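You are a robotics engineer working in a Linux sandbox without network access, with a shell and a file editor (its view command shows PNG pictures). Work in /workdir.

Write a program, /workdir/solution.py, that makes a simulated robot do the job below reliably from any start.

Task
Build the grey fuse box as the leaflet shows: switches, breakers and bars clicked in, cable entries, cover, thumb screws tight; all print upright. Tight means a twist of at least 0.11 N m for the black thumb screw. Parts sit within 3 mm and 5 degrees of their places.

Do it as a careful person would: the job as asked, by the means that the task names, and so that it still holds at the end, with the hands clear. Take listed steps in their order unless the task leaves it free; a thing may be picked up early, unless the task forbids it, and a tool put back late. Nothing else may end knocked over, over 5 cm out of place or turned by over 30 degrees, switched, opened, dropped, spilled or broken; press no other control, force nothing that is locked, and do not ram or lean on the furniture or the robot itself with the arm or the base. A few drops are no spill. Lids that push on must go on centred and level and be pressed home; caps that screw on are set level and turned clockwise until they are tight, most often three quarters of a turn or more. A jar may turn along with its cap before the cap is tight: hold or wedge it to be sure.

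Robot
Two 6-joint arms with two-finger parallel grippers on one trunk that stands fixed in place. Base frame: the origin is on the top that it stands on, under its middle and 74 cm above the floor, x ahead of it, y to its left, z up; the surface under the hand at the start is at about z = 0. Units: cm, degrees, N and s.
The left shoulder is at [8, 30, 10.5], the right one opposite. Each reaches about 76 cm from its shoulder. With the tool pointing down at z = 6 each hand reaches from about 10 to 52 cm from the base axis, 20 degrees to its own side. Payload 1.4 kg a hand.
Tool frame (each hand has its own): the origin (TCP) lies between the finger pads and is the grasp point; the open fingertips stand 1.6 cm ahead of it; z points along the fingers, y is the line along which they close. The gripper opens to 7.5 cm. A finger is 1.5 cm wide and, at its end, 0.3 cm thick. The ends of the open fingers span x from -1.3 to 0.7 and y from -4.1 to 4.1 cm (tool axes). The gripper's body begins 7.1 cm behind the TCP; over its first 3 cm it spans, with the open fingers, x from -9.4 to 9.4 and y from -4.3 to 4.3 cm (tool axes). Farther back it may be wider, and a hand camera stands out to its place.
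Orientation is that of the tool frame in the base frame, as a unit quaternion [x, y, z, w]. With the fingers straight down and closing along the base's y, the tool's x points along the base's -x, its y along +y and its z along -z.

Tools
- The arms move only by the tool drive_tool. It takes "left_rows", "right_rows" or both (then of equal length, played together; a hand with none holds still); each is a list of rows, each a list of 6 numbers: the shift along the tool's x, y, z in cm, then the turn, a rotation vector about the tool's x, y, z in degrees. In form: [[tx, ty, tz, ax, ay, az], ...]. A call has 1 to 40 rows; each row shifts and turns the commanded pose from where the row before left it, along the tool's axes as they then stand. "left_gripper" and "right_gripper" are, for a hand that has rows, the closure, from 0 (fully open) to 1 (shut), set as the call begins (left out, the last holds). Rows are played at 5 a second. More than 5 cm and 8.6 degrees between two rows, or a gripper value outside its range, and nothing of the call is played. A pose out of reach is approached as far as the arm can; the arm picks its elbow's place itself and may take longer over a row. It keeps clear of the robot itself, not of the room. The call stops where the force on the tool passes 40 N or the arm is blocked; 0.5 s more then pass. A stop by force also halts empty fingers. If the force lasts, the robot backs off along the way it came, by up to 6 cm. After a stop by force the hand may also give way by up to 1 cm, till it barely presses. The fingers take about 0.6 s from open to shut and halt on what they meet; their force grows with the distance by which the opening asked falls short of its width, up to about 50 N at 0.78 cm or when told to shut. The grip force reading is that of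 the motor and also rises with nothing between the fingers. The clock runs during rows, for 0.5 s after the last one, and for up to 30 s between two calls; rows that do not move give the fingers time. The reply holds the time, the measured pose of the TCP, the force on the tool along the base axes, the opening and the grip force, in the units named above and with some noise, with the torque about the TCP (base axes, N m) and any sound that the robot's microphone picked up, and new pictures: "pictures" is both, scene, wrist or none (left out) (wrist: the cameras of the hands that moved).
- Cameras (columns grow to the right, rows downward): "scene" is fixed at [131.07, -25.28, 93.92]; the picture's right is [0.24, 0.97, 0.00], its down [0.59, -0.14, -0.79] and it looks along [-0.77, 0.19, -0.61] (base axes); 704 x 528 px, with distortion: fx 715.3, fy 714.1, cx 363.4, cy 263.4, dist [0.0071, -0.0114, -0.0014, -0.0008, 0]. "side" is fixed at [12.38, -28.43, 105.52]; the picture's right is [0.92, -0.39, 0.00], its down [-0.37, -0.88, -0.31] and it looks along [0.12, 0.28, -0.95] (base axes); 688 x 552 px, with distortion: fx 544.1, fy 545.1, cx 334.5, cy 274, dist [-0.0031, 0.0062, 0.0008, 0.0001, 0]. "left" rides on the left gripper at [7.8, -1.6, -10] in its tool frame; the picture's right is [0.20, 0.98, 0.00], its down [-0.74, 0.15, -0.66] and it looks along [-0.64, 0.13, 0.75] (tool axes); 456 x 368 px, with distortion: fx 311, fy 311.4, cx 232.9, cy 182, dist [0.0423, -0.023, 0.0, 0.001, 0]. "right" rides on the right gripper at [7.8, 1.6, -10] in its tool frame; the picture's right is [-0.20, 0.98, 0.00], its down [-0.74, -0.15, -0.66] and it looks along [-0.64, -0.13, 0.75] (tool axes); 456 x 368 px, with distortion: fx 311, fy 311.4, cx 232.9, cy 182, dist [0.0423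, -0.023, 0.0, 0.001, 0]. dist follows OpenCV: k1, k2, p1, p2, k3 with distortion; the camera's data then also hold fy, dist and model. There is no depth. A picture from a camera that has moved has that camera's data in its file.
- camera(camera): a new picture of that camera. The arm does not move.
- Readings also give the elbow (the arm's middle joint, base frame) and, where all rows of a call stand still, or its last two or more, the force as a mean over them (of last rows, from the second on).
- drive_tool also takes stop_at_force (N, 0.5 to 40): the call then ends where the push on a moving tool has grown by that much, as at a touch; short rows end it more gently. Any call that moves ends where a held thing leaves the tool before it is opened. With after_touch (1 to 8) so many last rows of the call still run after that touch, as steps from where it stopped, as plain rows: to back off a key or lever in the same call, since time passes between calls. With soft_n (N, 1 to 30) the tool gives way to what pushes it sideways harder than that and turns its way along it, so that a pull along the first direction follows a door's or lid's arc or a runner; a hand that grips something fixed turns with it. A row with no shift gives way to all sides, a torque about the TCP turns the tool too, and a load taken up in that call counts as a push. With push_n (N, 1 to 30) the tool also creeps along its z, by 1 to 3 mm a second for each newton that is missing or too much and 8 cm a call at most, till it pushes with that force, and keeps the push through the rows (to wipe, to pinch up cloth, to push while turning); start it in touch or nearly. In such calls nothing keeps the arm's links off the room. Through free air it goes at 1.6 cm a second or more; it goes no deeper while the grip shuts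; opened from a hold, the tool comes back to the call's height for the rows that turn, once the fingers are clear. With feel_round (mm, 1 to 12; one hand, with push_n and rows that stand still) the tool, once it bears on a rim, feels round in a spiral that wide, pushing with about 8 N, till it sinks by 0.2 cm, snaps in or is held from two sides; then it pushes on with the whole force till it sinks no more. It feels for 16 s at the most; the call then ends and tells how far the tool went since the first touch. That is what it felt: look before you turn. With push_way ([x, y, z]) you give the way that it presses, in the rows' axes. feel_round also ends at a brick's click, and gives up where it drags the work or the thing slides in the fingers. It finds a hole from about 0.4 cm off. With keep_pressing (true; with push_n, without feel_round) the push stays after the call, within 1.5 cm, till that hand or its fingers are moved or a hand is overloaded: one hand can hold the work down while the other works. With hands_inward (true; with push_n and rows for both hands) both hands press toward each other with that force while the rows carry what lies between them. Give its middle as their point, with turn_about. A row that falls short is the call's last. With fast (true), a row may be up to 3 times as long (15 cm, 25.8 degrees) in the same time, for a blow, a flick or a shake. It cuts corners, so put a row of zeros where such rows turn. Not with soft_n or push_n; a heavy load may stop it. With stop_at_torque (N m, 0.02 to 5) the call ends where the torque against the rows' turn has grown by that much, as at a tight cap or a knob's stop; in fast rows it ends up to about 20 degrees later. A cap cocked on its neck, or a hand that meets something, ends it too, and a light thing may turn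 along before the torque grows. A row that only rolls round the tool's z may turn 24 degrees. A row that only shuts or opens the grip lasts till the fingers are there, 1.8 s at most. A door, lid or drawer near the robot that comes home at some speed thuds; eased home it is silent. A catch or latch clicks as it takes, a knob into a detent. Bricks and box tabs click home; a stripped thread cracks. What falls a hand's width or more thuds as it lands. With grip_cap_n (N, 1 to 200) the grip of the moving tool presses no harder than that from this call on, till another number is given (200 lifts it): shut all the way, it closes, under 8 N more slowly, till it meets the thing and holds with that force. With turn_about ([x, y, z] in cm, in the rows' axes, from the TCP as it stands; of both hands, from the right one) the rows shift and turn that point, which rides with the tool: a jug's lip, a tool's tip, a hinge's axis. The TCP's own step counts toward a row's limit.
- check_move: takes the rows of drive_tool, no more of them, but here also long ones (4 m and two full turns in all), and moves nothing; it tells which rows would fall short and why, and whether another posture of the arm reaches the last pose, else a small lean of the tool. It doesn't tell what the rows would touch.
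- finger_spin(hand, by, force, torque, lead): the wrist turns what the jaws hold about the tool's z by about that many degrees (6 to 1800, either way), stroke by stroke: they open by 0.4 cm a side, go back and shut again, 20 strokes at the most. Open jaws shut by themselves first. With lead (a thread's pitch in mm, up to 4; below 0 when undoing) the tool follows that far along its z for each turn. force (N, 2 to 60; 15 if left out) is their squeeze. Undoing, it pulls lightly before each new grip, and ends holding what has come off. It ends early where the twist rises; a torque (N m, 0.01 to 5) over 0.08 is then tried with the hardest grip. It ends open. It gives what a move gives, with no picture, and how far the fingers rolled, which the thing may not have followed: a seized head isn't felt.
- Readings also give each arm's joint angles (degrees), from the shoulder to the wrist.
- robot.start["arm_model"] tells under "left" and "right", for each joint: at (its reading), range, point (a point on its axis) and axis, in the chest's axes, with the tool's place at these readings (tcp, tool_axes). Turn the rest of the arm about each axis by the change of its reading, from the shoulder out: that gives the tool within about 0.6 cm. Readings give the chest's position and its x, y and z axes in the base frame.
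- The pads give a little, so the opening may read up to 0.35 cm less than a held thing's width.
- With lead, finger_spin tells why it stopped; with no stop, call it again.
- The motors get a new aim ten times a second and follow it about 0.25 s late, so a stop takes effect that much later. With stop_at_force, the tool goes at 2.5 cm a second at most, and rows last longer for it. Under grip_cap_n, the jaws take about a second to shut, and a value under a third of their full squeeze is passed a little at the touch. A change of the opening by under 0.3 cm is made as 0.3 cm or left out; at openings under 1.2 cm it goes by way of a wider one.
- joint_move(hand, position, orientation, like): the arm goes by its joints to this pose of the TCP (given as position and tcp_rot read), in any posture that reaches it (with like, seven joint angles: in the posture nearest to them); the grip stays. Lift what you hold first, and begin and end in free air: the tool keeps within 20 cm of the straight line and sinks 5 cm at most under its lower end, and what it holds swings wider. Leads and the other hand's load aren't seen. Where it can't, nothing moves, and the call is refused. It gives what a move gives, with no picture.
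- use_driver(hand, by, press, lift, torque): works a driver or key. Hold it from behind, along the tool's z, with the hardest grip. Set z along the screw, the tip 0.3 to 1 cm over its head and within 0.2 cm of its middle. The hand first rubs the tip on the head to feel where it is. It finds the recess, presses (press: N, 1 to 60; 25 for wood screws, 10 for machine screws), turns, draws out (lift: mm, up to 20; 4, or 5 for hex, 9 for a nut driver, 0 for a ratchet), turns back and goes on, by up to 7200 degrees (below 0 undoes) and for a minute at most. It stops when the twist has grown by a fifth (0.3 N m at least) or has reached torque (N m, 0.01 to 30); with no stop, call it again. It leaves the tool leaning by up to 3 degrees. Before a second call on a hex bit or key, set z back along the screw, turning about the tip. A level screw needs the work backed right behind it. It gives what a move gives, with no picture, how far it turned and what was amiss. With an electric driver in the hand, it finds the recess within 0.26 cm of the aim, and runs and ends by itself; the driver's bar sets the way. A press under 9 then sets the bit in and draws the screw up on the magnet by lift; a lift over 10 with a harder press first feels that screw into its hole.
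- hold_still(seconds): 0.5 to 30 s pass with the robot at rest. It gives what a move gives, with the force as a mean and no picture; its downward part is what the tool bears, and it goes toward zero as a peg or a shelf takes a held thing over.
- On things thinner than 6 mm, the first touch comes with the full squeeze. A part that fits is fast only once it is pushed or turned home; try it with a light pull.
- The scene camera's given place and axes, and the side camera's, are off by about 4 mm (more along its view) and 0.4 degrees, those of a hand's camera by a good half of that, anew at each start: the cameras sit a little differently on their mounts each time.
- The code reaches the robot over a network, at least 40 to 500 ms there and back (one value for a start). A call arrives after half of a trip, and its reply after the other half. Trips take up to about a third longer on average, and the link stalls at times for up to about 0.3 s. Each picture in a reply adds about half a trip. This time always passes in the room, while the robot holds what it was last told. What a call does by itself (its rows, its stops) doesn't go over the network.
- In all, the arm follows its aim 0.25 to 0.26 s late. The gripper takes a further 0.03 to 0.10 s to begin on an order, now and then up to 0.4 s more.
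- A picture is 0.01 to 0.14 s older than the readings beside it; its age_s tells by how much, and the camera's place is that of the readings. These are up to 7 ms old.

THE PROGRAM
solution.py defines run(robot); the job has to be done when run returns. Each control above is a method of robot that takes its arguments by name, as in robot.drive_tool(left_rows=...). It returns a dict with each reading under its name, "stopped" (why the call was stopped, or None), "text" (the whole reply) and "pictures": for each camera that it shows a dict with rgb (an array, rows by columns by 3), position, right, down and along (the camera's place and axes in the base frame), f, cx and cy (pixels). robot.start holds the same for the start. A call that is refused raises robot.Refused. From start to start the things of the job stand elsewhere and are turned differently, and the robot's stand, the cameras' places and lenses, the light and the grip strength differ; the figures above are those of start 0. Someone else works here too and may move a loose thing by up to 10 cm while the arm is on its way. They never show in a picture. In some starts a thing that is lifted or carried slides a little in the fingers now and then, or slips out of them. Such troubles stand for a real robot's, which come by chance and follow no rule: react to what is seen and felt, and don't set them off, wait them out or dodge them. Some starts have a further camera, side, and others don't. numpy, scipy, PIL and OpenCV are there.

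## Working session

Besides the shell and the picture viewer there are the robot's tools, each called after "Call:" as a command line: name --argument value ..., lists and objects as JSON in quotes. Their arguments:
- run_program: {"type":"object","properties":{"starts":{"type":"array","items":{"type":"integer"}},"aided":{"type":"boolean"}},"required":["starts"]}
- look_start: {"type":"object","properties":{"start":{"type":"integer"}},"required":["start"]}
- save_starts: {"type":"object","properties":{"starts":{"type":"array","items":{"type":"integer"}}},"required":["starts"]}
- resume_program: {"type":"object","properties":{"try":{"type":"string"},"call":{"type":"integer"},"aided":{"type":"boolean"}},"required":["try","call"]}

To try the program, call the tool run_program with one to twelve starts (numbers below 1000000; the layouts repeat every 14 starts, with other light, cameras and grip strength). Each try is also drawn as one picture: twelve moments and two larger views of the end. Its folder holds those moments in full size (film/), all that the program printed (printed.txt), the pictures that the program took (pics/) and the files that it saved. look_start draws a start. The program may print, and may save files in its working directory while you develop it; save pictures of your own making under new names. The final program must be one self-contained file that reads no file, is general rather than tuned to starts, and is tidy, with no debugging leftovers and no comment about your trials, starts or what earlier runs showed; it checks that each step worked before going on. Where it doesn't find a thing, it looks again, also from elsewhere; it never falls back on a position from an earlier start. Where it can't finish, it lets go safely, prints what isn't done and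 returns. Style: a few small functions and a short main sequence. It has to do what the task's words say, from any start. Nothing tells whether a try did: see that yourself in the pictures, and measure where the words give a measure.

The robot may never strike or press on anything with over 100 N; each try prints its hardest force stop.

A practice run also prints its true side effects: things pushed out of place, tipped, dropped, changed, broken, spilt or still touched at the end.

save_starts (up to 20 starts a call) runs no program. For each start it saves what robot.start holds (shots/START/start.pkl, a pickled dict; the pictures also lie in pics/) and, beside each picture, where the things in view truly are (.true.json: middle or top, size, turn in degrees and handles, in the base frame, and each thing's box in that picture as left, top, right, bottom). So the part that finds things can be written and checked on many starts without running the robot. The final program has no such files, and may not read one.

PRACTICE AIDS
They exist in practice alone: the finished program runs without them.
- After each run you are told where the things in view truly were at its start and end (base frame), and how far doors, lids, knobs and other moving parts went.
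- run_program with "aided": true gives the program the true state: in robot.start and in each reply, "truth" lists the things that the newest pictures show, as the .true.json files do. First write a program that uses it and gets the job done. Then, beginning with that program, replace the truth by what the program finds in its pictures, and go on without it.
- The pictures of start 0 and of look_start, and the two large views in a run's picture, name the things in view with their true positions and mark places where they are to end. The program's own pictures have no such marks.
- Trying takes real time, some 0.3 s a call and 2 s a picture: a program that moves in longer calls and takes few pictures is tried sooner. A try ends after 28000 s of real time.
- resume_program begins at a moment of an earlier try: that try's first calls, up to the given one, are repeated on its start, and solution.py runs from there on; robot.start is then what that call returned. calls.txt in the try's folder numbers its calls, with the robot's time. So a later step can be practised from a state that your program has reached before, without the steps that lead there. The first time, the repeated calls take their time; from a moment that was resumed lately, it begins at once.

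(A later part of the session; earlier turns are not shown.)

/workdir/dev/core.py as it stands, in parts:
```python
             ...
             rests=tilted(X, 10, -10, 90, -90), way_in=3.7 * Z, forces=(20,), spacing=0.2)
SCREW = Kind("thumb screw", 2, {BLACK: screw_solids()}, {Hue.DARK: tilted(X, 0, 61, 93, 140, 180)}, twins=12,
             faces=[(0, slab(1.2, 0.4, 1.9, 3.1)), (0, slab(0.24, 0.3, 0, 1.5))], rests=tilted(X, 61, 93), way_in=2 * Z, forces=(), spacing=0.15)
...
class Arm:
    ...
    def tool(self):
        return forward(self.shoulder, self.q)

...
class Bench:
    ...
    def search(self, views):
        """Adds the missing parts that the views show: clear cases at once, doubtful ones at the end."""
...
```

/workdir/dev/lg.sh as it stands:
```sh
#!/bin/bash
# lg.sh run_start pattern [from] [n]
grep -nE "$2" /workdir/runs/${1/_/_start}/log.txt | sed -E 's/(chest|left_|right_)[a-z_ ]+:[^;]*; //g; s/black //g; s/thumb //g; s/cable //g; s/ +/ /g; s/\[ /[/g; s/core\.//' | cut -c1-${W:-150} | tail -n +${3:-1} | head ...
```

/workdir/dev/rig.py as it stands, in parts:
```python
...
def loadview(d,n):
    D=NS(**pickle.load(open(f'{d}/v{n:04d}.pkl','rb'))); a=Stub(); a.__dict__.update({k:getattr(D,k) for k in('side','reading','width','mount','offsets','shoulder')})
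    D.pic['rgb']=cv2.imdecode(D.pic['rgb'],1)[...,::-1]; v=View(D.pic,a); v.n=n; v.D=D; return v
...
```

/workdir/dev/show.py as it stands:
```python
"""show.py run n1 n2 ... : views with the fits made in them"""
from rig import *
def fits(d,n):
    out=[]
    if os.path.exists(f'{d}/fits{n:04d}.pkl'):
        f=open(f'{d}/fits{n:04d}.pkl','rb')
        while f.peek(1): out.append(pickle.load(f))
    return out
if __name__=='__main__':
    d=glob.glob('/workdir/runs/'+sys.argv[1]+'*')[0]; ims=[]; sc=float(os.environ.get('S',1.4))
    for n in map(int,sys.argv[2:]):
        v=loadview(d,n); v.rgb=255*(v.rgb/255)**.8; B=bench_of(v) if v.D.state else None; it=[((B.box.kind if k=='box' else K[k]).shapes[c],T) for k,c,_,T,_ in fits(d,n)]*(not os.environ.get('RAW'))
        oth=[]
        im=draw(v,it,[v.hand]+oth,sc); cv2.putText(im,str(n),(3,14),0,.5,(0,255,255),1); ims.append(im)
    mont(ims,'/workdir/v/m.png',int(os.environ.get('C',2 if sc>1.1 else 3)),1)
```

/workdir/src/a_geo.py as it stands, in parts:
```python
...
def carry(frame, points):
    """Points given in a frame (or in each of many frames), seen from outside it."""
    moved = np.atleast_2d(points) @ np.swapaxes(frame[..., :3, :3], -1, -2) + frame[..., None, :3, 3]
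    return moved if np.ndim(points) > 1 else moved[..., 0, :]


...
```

```bash
cd /workdir; for r in 338 343 345 348; do echo == $r; grep "   X " runs/022_start$r/log.txt | dev/py -c "
import sys,re
out=''
for l in sys.stdin:
    if 'grip tilt' in l: out+='\n T'+l.split()[3]
    m=re.search(r'est \[(.*?)\] true \[(.*?)\] t (\d+)',l)
    if m and l.split()[1] in('above','touch'):
        t=m[2].split(); out+=(' | ' if 'above' in l else ' ')+'%.1f,%.1f,%.1f'%tuple(map(float,t))
print(out)"; done | cut -c1-260; W=130 dev/lg.sh 022_338 "." 590 45 | grep -vE "fit screw"
```

```text
== 338

 T53 | -0.1,0.0,1.7 -0.1,0.0,0.0 | -0.5,-0.2,1.7 -0.4,-0.2,0.3 | -0.7,0.1,1.9 -0.7,0.1,0.6 | -0.8,0.3,1.7 -0.7,0.4,0.9 | -0.4,-0.1,1.8 -0.3,0.1,0.6 | -0.4,-0.3,2.0 -0.4,-0.2,0.9 | -1.0,-0.2,1.8 -0.9,0.0,0.5
 T24 | -0.5,-0.5,1.7 -0.5,-0.5,1.4 | -1.1,-0.7,0.0 -1.1,-0.7,0.0 | -1.3,-0.9,0.0 -1.3,-0.9,0.0 | -1.5,-1.0,0.0 -1.5,-1.0,0.0 | -1.9,-1.3,0.0 -1.9,-1.3,0.0
== 343

 T39 | 0.0,0.2,1.7 0.0,0.1,0.0 | -0.4,-0.1,1.5 -0.3,0.0,0.0 | -1.6,-0.3,1.6 -1.5,-0.3,0.6 | -2.0,-0.6,0.0 -2.0,-0.6,0.0 | -2.8,-0.9,0.0 -2.8,-0.9,0.0 | -2.9,-1.3,1.3 -2.7,-1.4,0.9 | -3.2,-1.1,1.3 -3.1,-1.1,1.0
 T21 | -3.1,-1.1,1.2 -3.1,-1.2,0.9 | -3.0,-1.6,1.4 -3.0,-1.6,0.9 | -3.3,-1.5,1.6 -3.5,-1.5,0.9 | -3.1,-1.2,1.6 -3.3,-1.3,1.0 | -2.7,-1.4,1.7 -2.7,-1.4,0.9 | -2.7,-1.7,1.6 -2.8,-1.6,0.6 | -2.9,-1.6,1.6 -3.0,-1.5,0.0
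 T40 | -0.2,0.9,1.4 -0.2,0.9,0.6 | -0.1,0.7,1.5 -0.1,0.7,0.9 | -0.3,0.8,1.9 -0.4,0.8,1.8 | -0.1,1.2,1.7 0.0,1.1,0.6 | 0.2,0.7,1.6 0.2,0.7,1.0 | 0.2,0.8,1.7 0.2,0.8,1.4 | 0.1,1.0,1.6 0.1,1.0,1.4
== 345

 T61 | -0.1,0.0,1.8 -0.2,0.0,1.5 | 0.2,-0.1,1.6 0.2,-0.1,1.1 | -0.1,0.4,1.7 -0.1,0.4,1.4 | 0.4,0.7,1.5 0.5,0.6,0.9 | 0.8,0.6,1.5 0.9,0.6,1.6 | 1.0,0.3,1.7 1.1,0.4,1.0 | 0.9,0.7,1.1 0.9,0.8,1.1
 T31 | 1.4,1.1,1.6 1.3,0.9,0.0 | 1.2,1.1,1.4 1.4,1.0,0.0 | 1.0,1.3,1.6 1.0,1.2,0.9 | 1.4,1.4,1.6 1.3,1.4,0.9 | 1.7,1.2,1.4 1.6,1.1,0.6 | 1.9,1.2,1.5 1.9,1.1,0.9 | 1.5,1.6,1.3 1.6,1.6,0.9
 T31 | -0.1,-0.0,1.7 -0.1,-0.1,1.2 | 0.0,-0.3,1.7 0.0,-0.4,1.3 | -0.2,-0.0,1.4 -0.2,-0.0,1.1 | 0.1,0.3,1.8 0.1,0.3,1.8 | 0.4,-0.1,1.4 0.4,-0.0,1.4 | 0.6,-0.5,1.4 0.7,-0.5,0.9 | 0.0,-0.3,1.5 0.0,-0.4,1.3
== 348

 T51 | -0.1,0.0,1.7 -0.2,0.0,0.0 | -0.8,-0.2,1.7 -0.9,-0.1,0.3 | -1.3,0.0,1.7 -1.2,0.0,1.0 | -1.0,0.3,1.8 -1.0,0.4,1.0 | -0.7,0.2,1.4 -0.6,0.1,1.0 | -0.6,-0.3,1.7 -0.5,-0.2,1.0 | -1.0,0.0,1.7 -0.9,0.0,0.5
 T23 | -0.8,-0.1,1.9 -0.8,-0.1,0.9 | -0.8,-0.2,1.7 -0.7,-0.3,0.0 | -1.0,-0.3,1.9 -0.8,-0.3,0.0 | -0.3,0.3,1.7 -0.4,0.3,0.9 | -0.3,-0.1,1.9 -0.5,0.0,0.2 | 0.5,0.0,1.9 0.3,0.1,1.0 | 0.1,0.4,1.9 0.1,0.5,0.1
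 T62 | 0.0,0.6,1.3 0.0,0.7,1.3 | 0.2,-0.0,1.5 0.1,-0.0,0.9 | 0.2,0.3,1.7 0.2,0.3,1.2 | 0.3,0.7,1.6 0.4,0.7,1.0 | 0.7,0.4,1.6 0.8,0.4,1.4 | 0.7,0.2,1.5 0.8,0.2,0.9 | 0.7,0.5,1.5 0.6,0.5,1.4
590: #1091 827s r1 [-0.46 0.06 -0.52] at [26.45 9.95 10.53] F [1.9 5.8 0.3] w 2.38 
591: #1092 828s r1 [-0.44 0.08 -0.5 ] at [26.29 10.03 10.55] F [1.7 3.6 -2.1] w 2.38 
592: #1093 828s r1 [0.87 -0.02 0.92] at [26.28 10.04 10.48] F [1.6 1.5 0. ] w 2.38 
594: v1094 fit box 0.42 at [35.34 0.02 5.7 ] moved [-0.1 0.08 0.03] [0. -0. 0.2] TRUE grey fuse [35.3, -0.3, 4.2] y-85 t0
595: #1095 830s r1 [-0.41 0.06 -0.43] at [26.27 10.06 10.49] F [-3.2 -6.9 -6.4] w 2.38 
596: #1096 831s r1 [-0.4 0.06 -0.43] at [26.28 10.08 10.53] F [1.8 0.4 -3.2] w 2.38 
597: #1097 832s r1 [-0.39 0.06 -0.42] at [26.28 10.04 10.59] F [3.6 5.6 -3.8] w 2.38 
598: #1098 832s r1 [1.16 -0.17 1.15] at [26.28 10.02 10.5 ] F [2.1 3.5 2. ] w 2.38 
600: X above (-0.25, 0) est [0.13 -0.31 -0.26] true [-1.5 -1. 0. ] t 0 toolz 9.62 F [2.1 3.5 2. ]
601: #1100 834s r9 [1.06 0.05 1.7 ] {'stop_at_force': 5} at [26.32 10. 10.46] F [-0.3 0.1 -0.4] w 2.38 stopped in row 2 (touch) 
603: X touch True est [0.17 -0.33 -0.29] true [-1.5 -1. 0. ] t 0 toolz 9.58 F [-0.3 0.1 -0.4]
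604: #1102 851s r3 [0. 0. 0.] {'push_n': 6, 'feel_round': 4, 'push_way': [0.4587272647774231, 0.016603679150055263, 0.888421979910
605: X feel 6 4 sank 0.18 the right tool went since the first touch: [0.01, 0.04, -0.03]
607: X felt est [-0. -0.28 -0.37] true [-1.5 -0.9 0. ] t 0 toolz 9.41 F [-0.6 -1.9 9.2]
608: #1104 852s r2 [0.18 0.01 0.24] {'stop_at_force': 2} at [26.25 10.02 10.56] F [1. 0. 2.2] w 2.38 stopped in row 1 (touch) 
610: X eased est [0.08 -0.32 -0.21] true [-1.5 -0.9 0. ] t 0 toolz 9.55 F [1. 0. 2.2]
611: #1106 853s r1 [-0.44 -0.01 -0.61] at [26.24 10.02 10.59] F [-3.7 -7.6 -6. ] w 2.38 
612: #1107 854s r1 [-0.43 -0.02 -0.6 ] at [26. 9.7 10.68] F [-4.7 -9.2 -7.7] w 2.38 
613: #1108 855s r1 [1.11 0.09 0.87] at [25.9 9.71 10.5 ] F [0.5 -1.5 1.1] w 2.38 
615: v1109 fit box 0.45 at [34.81 -0.18 5.72] moved [-0.53 -0.2 0.02] [0.1 -0.1 0.1] TRUE grey fuse [35.1, -0.4, 4.2] y-84 t0
616: #1110 856s r1 [-0.49 0. -0.49] at [26. 9.64 10.57] F [1.2 0.4 -2.5] w 2.38 
617: #1111 857s r1 [-0.48 0.04 -0.46] at [26.08 9.63 10.63] F [0. -0.1 -5.4] w 2.38 
618: #1112 858s r1 [0.9 -0.24 0.83] at [25.96 9.68 10.51] F [1.4 2. 3.1] w 2.38 
620: v1113 fit box 0.43 at [34.85 -0.22 5.75] moved [0.04 -0.04 0.02] [0. -0.1 0. ] TRUE grey fuse [35.1, -0.4, 4.2] y-84 t0
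621: #1114 860s r1 [-0.42 0.01 -0.41] at [26.09 9.58 10.56] F [-1.6 -0.5 -3.2] w 2.38 
622: #1115 860s r1 [-0.42 0.06 -0.39] at [26.07 9.59 10.6 ] F [-1.3 -0.5 -3.9] w 2.38 
623: #1116 861s r1 [-0.41 0.05 -0.38] at [26.02 9.65 10.65] F [1.5 4.9 -3.9] w 2.38 
624: #1117 862s r1 [1.2 -0.18 1.04] at [25.98 9.63 10.55] F [-2.3 -4.8 -1.9] w 2.38 
626: X above (0, 0.25) est [0.32 -0.44 -0.24] true [-1.9 -1.3 0. ] t 0 toolz 9.59 F [-2.3 -4.8 -1.9]
627: #1119 863s r9 [1.13 0.04 1.65] {'stop_at_force': 5} at [26.07 9.58 10.54] F [-0.9 0.1 -1.6] w 2.38 stopped in row 3 (touch) 
629: X touch True est [0.42 -0.48 -0.23] true [-1.9 -1.3 0. ] t 0 toolz 9.59 F [-0.9 0.1 -1.6]
630: #1121 881s r3 [0. 0. 0.] {'push_n': 6, 'feel_round': 4, 'push_way': [0.4949896667271728, 0.011327570393714797, 0.868825020347
631: X feel 6 4 sank 0.20 the right tool went since the first touch: [-0.28, 0.0, -0.04]
633: X felt est [-0.29 -0.32 -0.36] true [-2. -1.2 0.1] t 1 toolz 9.39 F [6.3 -1.5 7.9]
634: #1123 882s r2 [0.21 0.01 0.21] {'stop_at_force': 2} at [25.42 9.58 10.83] F [1.9 -1.2 0.2] w 2.35 stopped in row 2 (touch) 
```

```bash
cd /workdir; cat > dev/tilts.py <<'E'
from show import *
rows=[]
for d in sorted(glob.glob('/workdir/runs/02[12]*')):
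    last=None
    for f in sorted(glob.glob(d+'/fits*.pkl')):
        n=int(f[-8:-4]); F=fits(d,n)
        if [x[0] for x in F][:2]!=['thumb screw','box']: continue
        v=loadview(d,n); T=F[0][3]; c=carry(T,SCREW.shape.centre); t=[t for t in v.D.truth if 'screw' in t['name']]
        if not t: continue
        t=min(t,key=lambda t:norm(c-t['centre'])); ray=(v.eye-c)/norm(v.eye-c); off=np.degrees(np.arccos(ray@T[:3,2]))
        key=(round(off/8),v.D.side)
        if key!=last: print(d[-12:].replace('start',''),n,'off%.0f'%off,'T%.0f'%np.degrees(np.arccos(-v.tool[2,2])),'est t%.0f'%np.degrees(np.arccos(T[2,2])),'true t%d'%t['tilt'],'sc%.2f'%F[0][4],'box%.2f'%F[1][4])
        last=key
E
dev/py dev/tilts.py | awk '{printf "%s | ", $0; if (NR%2==0) print ""}'
```

```text
021_328 190 off8 T39 est t0 true t2 sc0.88 box0.69 | 021_328 515 off22 T56 est t3 true t3 sc0.91 box0.42 | 
021_328 601 off44 T19 est t8 true t1 sc0.77 box0.54 | 021_328 607 off46 T12 est t2 true t6 sc0.81 box0.49 | 
021_328 729 off53 T19 est t2 true t3 sc0.67 box0.57 | 021_329 218 off17 T48 est t3 true t4 sc0.81 box0.55 | 
021_329 477 off7 T30 est t1 true t3 sc0.82 box0.87 | 021_330 218 off55 T22 est t1 true t1 sc0.62 box0.43 | 
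021_330 396 off8 T40 est t0 true t2 sc0.83 box0.42 | 021_330 432 off12 T45 est t1 true t7 sc0.89 box0.66 | 
021_330 515 off8 T31 est t1 true t3 sc0.82 box0.57 | 021_330 780 off7 T30 est t1 true t2 sc0.85 box0.48 | 
021_330 909 off54 T22 est t2 true t3 sc0.67 box0.90 | 021_330 925 off52 T19 est t2 true t3 sc0.58 box0.77 | 
021_330 934 off52 T19 est t1 true t2 sc0.72 box0.62 | 021_330 938 off52 T19 est t1 true t2 sc0.67 box0.72 | 
021_330 947 off52 T19 est t1 true t2 sc0.68 box0.70 | 021_330 958 off52 T19 est t1 true t2 sc0.67 box0.74 | 
021_330 966 off52 T19 est t1 true t2 sc0.72 box0.68 | 021_330 969 off52 T19 est t1 true t2 sc0.66 box0.70 | 
021_330 1018 off54 T20 est t1 true t3 sc0.70 box0.61 | 021_330 1177 off52 T19 est t1 true t3 sc0.65 box0.70 | 
021_330 1270 off17 T20 est t1 true t2 sc0.85 box0.70 | 021_330 1291 off21 T16 est t1 true t5 sc0.80 box0.59 | 
021_330 1393 off52 T20 est t1 true t1 sc0.69 box0.52 | 021_330 1400 off50 T19 est t2 true t1 sc0.71 box0.51 | 
021_330 1461 off53 T19 est t0 true t1 sc0.61 box0.47 | 021_330 1527 off14 T21 est t1 true t4 sc0.79 box0.63 | 
021_330 1643 off8 T31 est t0 true t2 sc0.81 box0.45 | 021_330 1816 off22 T57 est t3 true t2 sc0.95 box0.42 | 
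021_331 148 off16 T49 est t2 true t3 sc0.81 box0.57 | 021_331 158 off20 T54 est t2 true t2 sc0.91 box0.54 | 
021_331 195 off13 T23 est t1 true t47 sc0.56 box0.62 | 021_331 202 off11 T24 est t2 true t47 sc0.64 box0.57 | 
021_332 150 off7 T39 est t0 true t2 sc0.82 box0.69 | 021_332 195 off18 T20 est t0 true t53 sc0.63 box0.63 | 
021_333 328 off7 T40 est t1 true t2 sc0.84 box0.49 | 022_337 276 off18 T49 est t4 true t3 sc0.92 box0.62 | 
022_337 295 off27 T64 est t5 true t4 sc0.89 box0.46 | 022_337 310 off17 T71 est t18 true t24 sc0.96 box0.47 | 
022_337 329 off9 T59 est t19 true t18 sc0.69 box0.57 | 022_337 348 off13 T44 est t1 true t61 sc0.47 box0.65 | 
022_337 384 off23 T61 est t5 true t63 sc0.34 box0.51 | 022_338 804 off18 T50 est t3 true t0 sc0.90 box0.65 | 
022_338 828 off27 T62 est t1 true t2 sc0.92 box0.61 | 022_338 845 off16 T69 est t19 true t25 sc0.86 box0.57 | 
022_338 869 off20 T54 est t1 true t2 sc0.98 box0.51 | 022_338 886 off28 T64 est t1 true t2 sc0.87 box0.61 | 
022_338 903 off26 T71 est t10 true t15 sc0.87 box0.58 | 022_338 921 off32 T66 est t3 true t3 sc0.92 box0.63 | 
022_338 1028 off58 T22 est t2 true t2 sc0.68 box0.56 | 022_338 1071 off62 T25 est t2 true t0 sc0.65 box0.41 | 
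022_338 1128 off74 T39 est t1 true t0 sc0.86 box0.29 | 022_343 534 off6 T39 est t1 true t0 sc0.90 box0.65 | 
022_343 707 off16 T21 est t0 true t16 sc0.75 box0.80 | 022_343 760 off20 T17 est t1 true t11 sc0.80 box0.78 | 
022_343 776 off28 T25 est t18 true t19 sc0.90 box0.59 | 022_343 1044 off7 T39 est t1 true t2 sc0.88 box0.62 | 
022_343 1091 off15 T49 est t1 true t2 sc0.89 box0.59 | 022_343 1108 off24 T59 est t2 true t2 sc0.95 box0.58 | 
022_343 1127 off34 T70 est t1 true t2 sc0.93 box0.61 | 022_343 1147 off26 T82 est t21 true t26 sc0.97 box0.59 | 
022_343 1168 off34 T72 est t2 true t1 sc0.93 box0.57 | 022_344 364 off53 T20 est t1 true t5 sc0.65 box0.53 | 
022_344 679 off18 T48 est t6 true t2 sc0.92 box0.70 | 022_344 699 off21 T63 est t7 true t1 sc0.60 box0.58 | 
022_344 707 off20 T55 est t1 true t8 sc0.51 box0.58 | 022_344 723 off30 T64 est t6 true t4 sc0.92 box0.56 | 
022_344 744 off37 T78 est t7 true t8 sc0.87 box0.67 | 022_344 952 off7 T31 est t0 true t1 sc0.83 box0.78 | 
022_345 473 off25 T58 est t2 true t2 sc0.87 box0.54 | 022_345 533 off28 T75 est t11 true t13 sc0.95 box0.49 | 
022_345 722 off8 T30 est t1 true t3 sc0.86 box0.59 | 022_345 1115 off8 T31 est t0 true t2 sc0.90 box0.82 | 
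022_346 290 off10 T28 est t1 true t14 sc0.72 box0.67 | 022_346 316 off12 T26 est t0 true t18 sc0.72 box0.75 | 
022_346 368 off12 T30 est t6 true t19 sc0.69 box0.62 | 022_346 371 off12 T25 est t0 true t22 sc0.62 box0.66 | 
022_346 404 off6 T30 est t8 true t21 sc0.71 box0.66 | 022_346 587 off8 T31 est t1 true t2 sc0.81 box0.85 | 
022_347 362 off52 T21 est t1 true t3 sc0.75 box0.51 | 022_347 448 off65 T42 est t7 true t10 sc0.69 box0.71 | 
022_347 552 off8 T40 est t1 true t3 sc0.74 box0.65 | 022_347 576 off12 T56 est t11 true t19 sc0.74 box0.49 | 
022_347 1144 off18 T50 est t4 true t3 sc0.92 box0.56 | 022_347 1169 off21 T67 est t11 true t15 sc0.89 box0.53 | 
022_347 1216 off20 T58 est t2 true t5 sc0.93 box0.56 | 022_347 1232 off21 T68 est t12 true t16 sc0.90 box0.50 | 
022_347 1281 off20 T57 est t2 true t5 sc0.94 box0.53 | 022_347 1585 off9 T29 est t0 true t0 sc0.78 box0.43 | 
022_347 1668 off13 T49 est t5 true t11 sc0.88 box0.63 | 022_347 1827 off8 T40 est t1 true t8 sc0.79 box0.67 | 
022_347 2003 off25 T58 est t3 true t3 sc0.83 box0.40 | 022_347 2050 off29 T73 est t11 true t10 sc0.96 box0.56 | 
022_348 372 off16 T49 est t3 true t3 sc0.92 box0.64 | 022_348 395 off22 T61 est t2 true t5 sc0.92 box0.52 | 
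022_348 536 off16 T22 est t1 true t20 sc0.81 box0.69 | 022_348 580 off11 T36 est t7 true t2 sc0.91 box0.71 | 
022_348 618 off12 T34 est t5 true t0 sc0.79 box0.78 | 022_348 634 off11 T35 est t6 true t0 sc0.86 box0.77 | 
022_348 639 off13 T31 est t4 true t2 sc0.79 box0.77 | 022_348 812 off26 T61 est t2 true t1 sc0.97 box0.72 | 
022_348 838 off35 T71 est t1 true t0 sc0.88 box0.68 | 022_348 860 off36 T83 est t9 true t11 sc0.87 box0.72 | 
022_348 864 off36 T73 est t0 true t1 sc0.87 box0.70 | 022_348 900 off36 T82 est t11 true t12 sc0.84 box0.71 | 
022_348 905 off36 T73 est t0 true t2 sc0.88 box0.69 | 022_348 924 off36 T84 est t11 true t13 sc0.84 box0.69 | 
022_348 929 off35 T73 est t0 true t2 sc0.88 box0.69 | 022_348 948 off36 T83 est t12 true t14 sc0.84 box0.71 | 
022_348 952 off36 T73 est t0 true t1 sc0.88 box0.70 | 
```

```bash
cd /workdir; wc -l src/*.py; cat src/a_geo.py src/b_shape.py src/c_view.py
```

```text
  112 src/a_geo.py
   77 src/b_shape.py
  213 src/c_view.py
  124 src/d_kit.py
  150 src/e_room.py
  121 src/f_arm.py
  268 src/g_bench.py
  124 src/h_plan.py
  296 src/i_job.py
   75 src/j_main.py
 1560 total
"""Builds the kitchen fuse box with two arms and their hand cameras.

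Units are cm, degrees and N; poses are 4x4 matrices. Every part is a small solid model that is
fitted to the edges in the hand pictures. Sightings of the box calibrate the arms as they work.
"""
import contextlib
import enum
import functools
import itertools
from types import SimpleNamespace

import cv2
import numpy as np
from scipy.linalg import block_diag
from scipy.optimize import least_squares
from scipy.sparse import coo_matrix, csgraph
from scipy.spatial import ConvexHull
from scipy.spatial.transform import Rotation


class Trouble(Exception):
    """A step did not work."""


# ---------------------------------------------------------------- poses and arm geometry

X, Y, Z = np.eye(3)
SHOULDER = {"left": np.array([6, 30, 10.5]), "right": np.array([6, -30, 10.5])}
UPPER_ARM, FOREARM, WRIST, ELBOW_BEND = 26.41, 25.22, 7.46, 13.82
WRIST_TO_TCP = np.array([4.39, 0, 16.6])
JOINT_MIN = np.array([-148, -88, 2, -88, -88, -118])
JOINT_MAX = np.array([148, 118, 175, 88, 88, 118])
STIFFNESS = np.radians([8000, 8000, 8000, 1000, 1000, 1000])  # N cm per degree
OPENING = 7.5


def turn(axis, angle=1):
    """Rotation matrices for one angle or an array of angles about an axis."""
    vector = np.multiply.outer(angle, np.asarray(axis, float))
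    return Rotation.from_rotvec(vector.reshape(-1, 3), degrees=True).as_matrix().reshape(vector.shape + (3,))


def angles(rotation):
    return Rotation.from_matrix(rotation).as_rotvec(degrees=True)


def pose(rotation=np.eye(3), place=(0, 0, 0)):
    out = np.zeros(np.broadcast_shapes(np.shape(rotation)[:-2], np.shape(place)[:-1]) + (4, 4))
    out[..., :3, :3], out[..., :3, 3], out[..., 3, 3] = rotation, place, 1
    return out


def shift(x=0, y=0, z=0):
    return pose(place=(x, y, z))


inv = np.linalg.inv
norm = functools.partial(np.linalg.norm, axis=-1)


def carry(frame, points):
    """Points given in a frame (or in each of many frames), seen from outside it."""
    moved = np.atleast_2d(points) @ np.swapaxes(frame[..., :3, :3], -1, -2) + frame[..., None, :3, 3]
    return moved if np.ndim(points) > 1 else moved[..., 0, :]


def twist(frame):
    return np.concatenate([frame[..., :3, 3], angles(frame[..., :3, :3])], -1)


def unit(angle):
    """Direction in the arm's plane, so many degrees outward from straight up."""
    angle = np.radians(angle)
    return np.stack([np.sin(angle), 0 * angle, np.cos(angle)], -1)


def links(shoulder, q):
    """Elbow point, wrist frame and tool frame for joint angles q."""
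    base = pose(turn(Z, q[..., 0]), shoulder)
    pitch = q[..., 1:4].sum(-1)
    elbow = 2 * X + UPPER_ARM * unit(q[..., 1])
    centre = elbow + FOREARM * unit(q[..., 1] + q[..., 2] - ELBOW_BEND) + WRIST * unit(pitch)
    wrist = base @ pose(turn(Y, pitch), centre)
    tool = wrist @ pose(turn(X, q[..., 4]) @ turn(Z, q[..., 5])) @ pose(place=WRIST_TO_TCP)
    return (base @ pose(place=elbow))[..., :3, 3], wrist, tool


def forward(shoulder, q):
    return links(shoulder, q)[2]


def joints(shoulder, tool):
    """Joint angles for tool poses; a pose out of reach gets an elbow angle outside its range."""
    axes = tool[..., :3, :3]
    x, y, z = np.moveaxis(tool[..., :3, 3] - axes @ WRIST_TO_TCP - shoulder, -1, 0)
    heading = np.arctan2(y, x)
    cos, sin = np.cos(heading)[..., None], np.sin(heading)[..., None]
    out, across = cos * axes[..., 0, :] + sin * axes[..., 1, :], cos * axes[..., 1, :] - sin * axes[..., 0, :]
    pitch = np.arctan2(out[..., 2], axes[..., 2, 2]) % (2 * np.pi)
    reach, rise = np.hypot(x, y) - 2 - WRIST * np.sin(pitch), z - WRIST * np.cos(pitch)
    bend = np.arccos(np.clip((reach ** 2 + rise ** 2 - UPPER_ARM ** 2 - FOREARM ** 2) / (2 * UPPER_ARM * FOREARM), -1, 1))
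    lean = np.arctan2(reach, rise) - np.arctan2(FOREARM * np.sin(bend), UPPER_ARM + FOREARM * np.cos(bend))
    elbow = np.where(bend > 0.1, bend + np.radians(ELBOW_BEND), -1)
    return np.degrees(np.stack([heading, lean, elbow, pitch - lean - elbow, -np.arcsin(across[..., 2].clip(-1, 1)),
                                np.arctan2(across[..., 0], across[..., 1])], -1))


def slack(q):
    """Degrees left to the nearest joint limit."""
    return np.minimum(q - JOINT_MIN, JOINT_MAX - q).min(-1)


# ---------------------------------------------------------------- solid models

def block(x0, x1, y0, y1, z0, z1):
    return np.array(list(itertools.product((x0, x1), (y0, y1), (z0, z1))), float)


def slab(half_x, half_y, z0, z1, x=0, y=0):
    return block(x - half_x, x + half_x, y - half_y, y + half_y, z0, z1)


def drum(radius, z0, z1, x=0, y=0, sides=12):
    ring = carry(pose(turn(Z, np.arange(sides) * 360 / sides)), radius * X * 2 / (1 + np.cos(np.pi / sides)))
    return np.r_[ring + (x, y, z0), ring + (x, y, z1)]


def prism(axis, start, end, profile):
    return np.array([np.insert(corner, axis, at) for at in (start, end) for corner in np.array(profile, float)])


class Shape:
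    """Convex solids with a colour each: their face planes, and points along their edges."""

    def __init__(self, solids, spacing=0.3):
        self.solids = solids
        planes, self.first, colours, self.edges = [], [], [], []
        for number, (corners, colour) in enumerate(solids):
            hull = ConvexHull(corners)
            same = np.abs(hull.equations[:, None] - hull.equations).max(2) < 1e-5
            kept, face = np.unique(same.argmax(1), return_inverse=True)
            face += len(planes)
            self.first.append(len(planes))
            planes += list(hull.equations[kept])
            colours += [colour] * len(kept)
            for (one, corner), other in np.ndenumerate(hull.neighbors):
                if face[one] < face[other]:
                    a, b = np.delete(hull.simplices[one], corner)
                    count = max(1, round(norm(corners[a] - corners[b]) / spacing))
                    self.edges += [(number, a, b, (k + 0.5) / count, face[one], face[other]) for k in range(count)]
        self.planes, self.colours = np.array(planes), np.array(colours, float)
        self.faces = np.array([edge[4:] for edge in self.edges])
        self.points, self.tangents = self.edge_points(solids)
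        self.corners = np.concatenate([corners for corners, _ in solids])
        self.centre = (self.corners.min(0) + self.corners.max(0)) / 2
        self.radius = norm(self.corners - self.centre).max()

    def edge_points(self, solids):
        a, b = (np.array([solids[edge[0]][0][edge[end]] for edge in self.edges]) for end in (1, 2))
        return a + (b - a) * [[edge[3]] for edge in self.edges], (b - a) / norm(b - a)[:, None]

    def distance(self, points):
        """How far points lie outside the shape (a lower bound; negative inside)."""
        heights = points @ self.planes[:, :3].T + self.planes[:, 3]
        return np.maximum.reduceat(heights, self.first, axis=-1).min(-1)


def cast(items, origins, rays):
    """First hits of rays on (shape, pose) items: distance, normal, colour and item number."""
    depth, owner = np.full(len(rays), np.inf), np.full(len(rays), -1)
    normal, colour = np.zeros((2, len(rays), 3))
    for number, (shape, place) in enumerate(items):
        near = np.flatnonzero(norm(np.cross(carry(place, shape.centre) - origins, rays)) < shape.radius * norm(rays))
        if not len(near):
            continue
        normals = (place[:3, :3] @ shape.planes[:, :3].T).astype(np.float32)
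        start = origins if origins.ndim == 1 else origins[near]
        slope = rays[near].astype(np.float32) @ normals + np.float32(1e-9)
        cross = ((place[:3, 3] - start) @ normals - shape.planes[:, 3]).astype(np.float32) / slope
        enter = np.where(slope < 0, cross, -np.inf)
        inside = np.maximum.reduceat(enter, shape.first, axis=1)
        outside = np.minimum.reduceat(np.where(slope > 0, cross, np.inf), shape.first, axis=1)
        hit = np.where((inside <= outside) & (inside > 0), inside, np.inf).min(1)
        closer = hit < depth[near]
        face, near = (enter[closer] == hit[closer, None]).argmax(1), near[closer]
        depth[near], normal[near], colour[near], owner[near] = hit[closer], normals.T[face], shape.colours[face], number
    return depth, normal, colour, owner


# ---------------------------------------------------------------- fitting models to pictures

WOOD, BRASS, ZINC = (175, 140, 95), (210, 150, 40), (145, 145, 140)
Hue = enum.IntEnum("Hue", "WOOD PALE DARK BLUE GREEN YELLOW RED")
OPPONENT = np.array([[0.33, 0.34, 0.33], [1, 0, -1], [-0.7, 1.4, -0.7]], np.float32)


def tones(rgb):
    """Brightness, red against blue and green against both, on a log scale."""
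    return np.log(np.asarray(rgb, np.float32) + 25) @ OPPONENT.T


def hues(tone):
    """Names tones by the nearest of the kit's colours; brightness counts from that of the wood."""
    light, warm, green = np.moveaxis(tone, -1, 0)
    rules = (warm < -np.maximum(0.2, green), (green < -0.15) & (warm > 0.3),
             warm > np.where(green > 0.25, 0.3, 0.62), green > 0.35, warm > 0.17, light < -0.15)
    return np.select(rules, (Hue.BLUE, Hue.RED, Hue.YELLOW, Hue.GREEN, Hue.WOOD, Hue.DARK), Hue.PALE)


def hue_of(colour):
    return hues(tones(colour) - (tones(WOOD)[0], 0, 0))


def likeness(slope, step):
    """How strongly a change of tone speaks for an edge; where the expected step is large, its sign counts."""
    return np.where(np.abs(step) > (0.3, 0.25, 0.25), slope * np.sign(step), 0.6 * np.abs(slope)).sum(-1)


def painted(outlines, size):
    mask = np.zeros(size[::-1], np.uint8)
    for spots in outlines:
        cv2.fillConvexPoly(mask, cv2.convexHull(np.int32(4 * spots)), 1, shift=2)
    return mask


class View:
    """An undistorted picture of a hand camera, with the state of the arm that took it."""

    def __init__(self, picture, arm):
        self.focal, self.middle = np.array([picture["f"], picture["fy"]]), np.array([picture["cx"], picture["cy"]])
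        lens = np.r_[np.c_[np.diag(self.focal), self.middle], [Z]]
        self.size = np.array(picture["rgb"].shape[1::-1])
        sources = cv2.initUndistortRectifyMap(lens, np.array(picture["dist"], float), None, lens, self.size.tolist(), cv2.CV_32FC1)
        rgb = cv2.remap(np.float32(picture["rgb"]), *sources, cv2.INTER_LINEAR, borderMode=cv2.BORDER_REPLICATE)
        self.rgb = cv2.GaussianBlur(rgb, (0, 0), 0.5)
        self.arm, self.reading, self.width = arm, arm.reading, arm.width
        self.aim()
        self.fingers = self.silhouette([self.hand])

    def aim(self):
        """Places the camera by the arm's present calibration."""
        self.tool = forward(self.arm.shoulder, self.reading + self.arm.offsets)
        self.camera = self.tool @ self.arm.mount
        self.eye, self.hand = self.camera[:3, 3], (hand_shape(self.width, 0.12), self.tool)

    def pixels(self, points):
        local = (points - self.eye) @ self.camera[:3, :3]
        return local[..., :2] / np.maximum(local[..., 2:], 0.1) * self.focal + self.middle

    def rays(self, pixels):
        flat = (pixels - self.middle) / self.focal
        return np.concatenate([flat, np.ones_like(flat[..., :1])], -1) @ self.camera[:3, :3].T

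    def depth(self, points):
        return (points - self.eye) @ self.camera[:3, 2]

    def at_height(self, pixels, height):
        rays = self.rays(pixels)
        return self.eye + rays * ((height - self.eye[2]) / np.minimum(rays[..., 2:], -0.01))

    def inside(self, pixels, border=4):
        return ((pixels > border) & (pixels < self.size - 1 - border)).all(-1)

    def shows(self, item):
        """The share of an item that is in the picture and clear of the fingers."""
        spots = self.pixels(carry(item[1], item[0].points))
        x, y = spots[self.inside(spots)].astype(int).T
        return (self.fingers[y, x] == 0).sum() / len(spots)

    def silhouette(self, items):
        return painted([self.pixels(carry(place, corners)) for shape, place in items for corners, _ in shape.solids], self.size)

    def render(self, items, pixels):
        return cast(items, self.eye, self.rays(pixels))

    def tone(self):
        """Tones with the colour cast taken out by the grey fingers, and brightness against that of the wood."""
        tone = tones(cv2.GaussianBlur(self.rgb, (0, 0), 0.8))
        tone -= np.median(tone[cv2.erode(self.fingers, np.ones((21, 21))) > 0], 0)
        wood = (self.fingers == 0) & (tone[..., 1] > 0.2) & (tone[..., 1] < 0.5)
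        tone[..., 0] -= np.median(tone[wood, 0]) if wood.mean() > 0.03 else 0.6
        return tone

    def hue(self):
        return hues(self.tone).astype(np.uint8)

    def hue_votes(self, item, others):
        """For each hue: how many pixels of an item do have it, and how many should. Shiny metal has no vote."""
        shape, place = item
        corners = np.clip(self.pixels(carry(place, shape.corners)), 3, self.size - 4)
        grid = np.stack(np.meshgrid(*np.linspace(corners.min(0), corners.max(0), 36).T), -1).reshape(-1, 2).round()
        _, normal, colour, owner = self.render([item, self.hand] + others, grid)
        own = (owner == 0) & (colour != BRASS).any(1) & (colour != ZINC).any(1)
        (x, y), hue, upward = grid[own].astype(int).T, hue_of(colour[own]), normal[own, 2] > 0.7
        seen, light = self.hue[y, x], self.tone[y, x, 0]
        shaded = (hue != Hue.DARK) & ~upward & (light < -0.15) & (seen <= Hue.DARK)
        shining = (hue == Hue.DARK) & (seen == Hue.PALE) & (light < 0.1) | (hue == Hue.YELLOW) & (light > 0.45)
        return np.array([np.bincount(hue, weights, 8) for weights in ((seen == hue) | shaded | shining, None)])

    def outline(self, item, others):
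        """The edge points of an item that should show, with their normals and steps in tone."""
        shape, place = item
        points = carry(place, shape.points)
        at = self.pixels(points)
        facing = shape.planes @ np.r_[carry(inv(place), self.eye), 1] > 0
        index = np.flatnonzero(facing[shape.faces].any(1) & self.inside(at))
        points, at = points[index], at[index]
        away = self.depth(points)
        along = self.pixels(points + 0.01 * shape.tangents[index] @ place[:3, :3].T) - at
        across = along[:, ::-1] * (-1, 1) / (norm(along)[:, None] + 1e-9)
        sides = self.render([item] + others, np.r_[at - 0.3 * across, at + 0.3 * across])
        depth, normal, colour, owner = (value.reshape(2, len(at), *value.shape[1:]) for value in sides)
        lit = colour * np.interp(normal[..., 2:], (-1, 0, 1), (0.45, 0.55, 1))
        tone = tones(np.where(owner[..., None] < 0, WOOD, lit))
        behind = np.clip(depth - away, -9, 9)
        shown = (np.abs(behind) < 0.25).any(0) & (behind > -0.4).all(0) & (norm(along) * away > 0.002 * self.focal[0])
        real = (np.abs(tone[1] - tone[0]).max(1) > 0.12) | ((normal[0] * normal[1]).sum(1) < 0.8) | (behind.max(0) > 0.5)
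        keep = shown & real
        return index[keep], at[keep], across[keep], (tone[1] - tone[0])[keep]

    def find_edges(self, item, others, reach):
        """Edge points of an item, their normals, where along these the picture's edges lie, the trust in each, and how clear it should be."""
        index, at, across, step = self.outline(item, others)
        if not len(index):
            return item[0].points[index], across, *np.zeros((3, 0))
        offsets = np.arange(-reach - 1.5, reach + 1.51, 0.5)
        line = at[:, None] + offsets[:, None] * across[:, None]
        rgb = sum(cv2.remap(self.rgb, (line + k * (across[:, None, ::-1] * (1, -1))).astype(np.float32), None,
                            cv2.INTER_LINEAR, borderMode=cv2.BORDER_REPLICATE) for k in (-1.2, 0, 1.2)) / 3
        slope = (rgb[:, 6:] - rgb[:, :-6]) / (rgb.mean(1, keepdims=True) + 25) @ OPPONENT.T
        strength = likeness(slope, step[:, None])
        before, here, after, offsets = strength[:, :-2], strength[:, 1:-1], strength[:, 2:], offsets[4:-4]
        merit = ((here >= before) & (here > after) & (here > 0)) * here / (np.abs(here) + 0.15) * np.exp(-0.5 * (offsets / reach) ** 2)
        best = np.arange(len(at)), merit.argmax(1)
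        fine = (before[best] - after[best]) / np.minimum(before[best] - 2 * here[best] + after[best], -1e-6)
        found = (at * across).sum(1) + offsets[best[1]] + 0.25 * fine.clip(-1, 1)
        trust = (merit[best] > 0) * np.clip((here[best] - 0.04) / 0.2, 0, 1)
        return item[0].points[index], across, found, trust, np.clip(np.abs(step).max(1) / 0.6, 0.5, 1) ** 2

    def likeliest(self, item, others, reach, swing=0):
        """A few level shifts and turns of an item, within a reach and a swing, that lay its edges well on the picture's."""
        index, _, across, step = (value[::len(value) // 200 + 1] for value in self.outline(item, others + [self.hand]))
        grain = 2.5 * norm(self.eye - item[1][:3, 3]) / self.focal[0]
        steps, places, scores = np.arange(-reach, reach, grain), [], []
        for yaw, x in itertools.product(range(-swing, swing + 1, 2), steps if len(index) else ()):
            row = pose(turn(Z, yaw) @ item[1][:3, :3], item[1][:3, 3] + x * X + np.outer(steps, Y))
            spots = self.pixels(carry(row, item[0].points[index]))
            before, after = (cv2.remap(self.tone, np.float32(spots + k * across), None, cv2.INTER_LINEAR, borderMode=cv2.BORDER_REPLICATE) for k in (-2, 2))
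            places.append(row), scores.append(np.clip(likeness(after - before, step), 0, 0.3).mean(1))
        best = []
        for place in np.reshape(places, (-1, 4, 4))[np.argsort(-np.ravel(scores))[:200]]:
            if all(norm((place - other)[:3, 3]) > 3 * grain for other in best):
                best.append(place)
        return best[:4]

    def leverage(self, points, across, pivot):
        """Pixels that edge points move across their edges per cm of shift and per degree of turn."""
        local = (points - self.eye) @ self.camera[:3, :3]
        pull = np.c_[across, -(across * local[:, :2]).sum(1) / local[:, 2]] * self.focal[0] / local[:, 2:]
        pull = pull @ self.camera[:3, :3].T
        return np.c_[pull, np.radians(np.cross(points - pivot, pull))]


def fit(views, item, others, spread, reaches=(8, 5, 3, 2), axes=np.eye(3), prior=None):
    """Fits an item's pose to the edges in some views; gives its pose in each, and the share of edges confirmed.

    spread holds the prior's three shifts and three turns along the given axes. Since the arms are not exact,
    the item may lie a little elsewhere in all views but the last."""
    shape, place = item
    prior = place if prior is None else prior
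    scale = np.kron(np.eye(2), axes.T) / np.array(spread)[:, None]
    stiffness = 4 * block_diag(scale.T @ scale, np.eye(3 * len(views) - 3) / 0.25 ** 2)
    slips = np.zeros((len(views), 3))
    for reach in reaches:
        edges = [view.find_edges((shape, pose(place=slip) @ place), others + [view.hand] * (view.hand[0] is not shape), reach)
                 for view, slip in zip(views, slips)]
        trust, clear = np.concatenate([edge[3:] for edge in edges], 1)
        if len(trust) < 12:
            return pose(place=slips) @ place, 0.0
        for _ in range(3):
            pivot, rows, miss = carry(place, shape.centre), [], []
            for view, slip, own, (points, across, found, *_) in zip(views, slips, np.eye(len(views)), edges):
                points = carry(place, points) + slip
                lever = view.leverage(points, across, pivot)
                rows.append(np.c_[lever, np.kron(own[:-1], lever[:, :3])])
                miss.append(found - (view.pixels(points) * across).sum(1))
            rows, miss = np.concatenate(rows), np.concatenate(miss)
            weighted = rows.T * (trust / (1 + (miss / (0.25 * reach)) ** 2) ** 2)
            back = np.r_[carry(prior, shape.centre) - pivot, angles(prior[:3, :3] @ place[:3, :3].T), -slips[:-1].ravel()]
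            move = np.linalg.solve(weighted @ rows + stiffness, weighted @ miss + stiffness @ back)
            place = pose(turn(move[3:6]), pivot + move[:3]) @ pose(place=-pivot) @ place
            slips[:-1] += move[6:].reshape(-1, 3)
    return pose(place=slips) @ place, float(np.average(trust * (np.abs(miss) < 1.2), weights=clear))


def hue_agreement(views, shape, places, others):
    """The mean over an item's hues of the share that does show; small patches count almost like large ones."""
    good, total = sum(view.hue_votes((shape, place), others) for view, place in zip(views, places))
    return float(np.average(good / (total + 1e-9), weights=np.minimum(total, 0.1 * total.sum()) + 1e-9))
```

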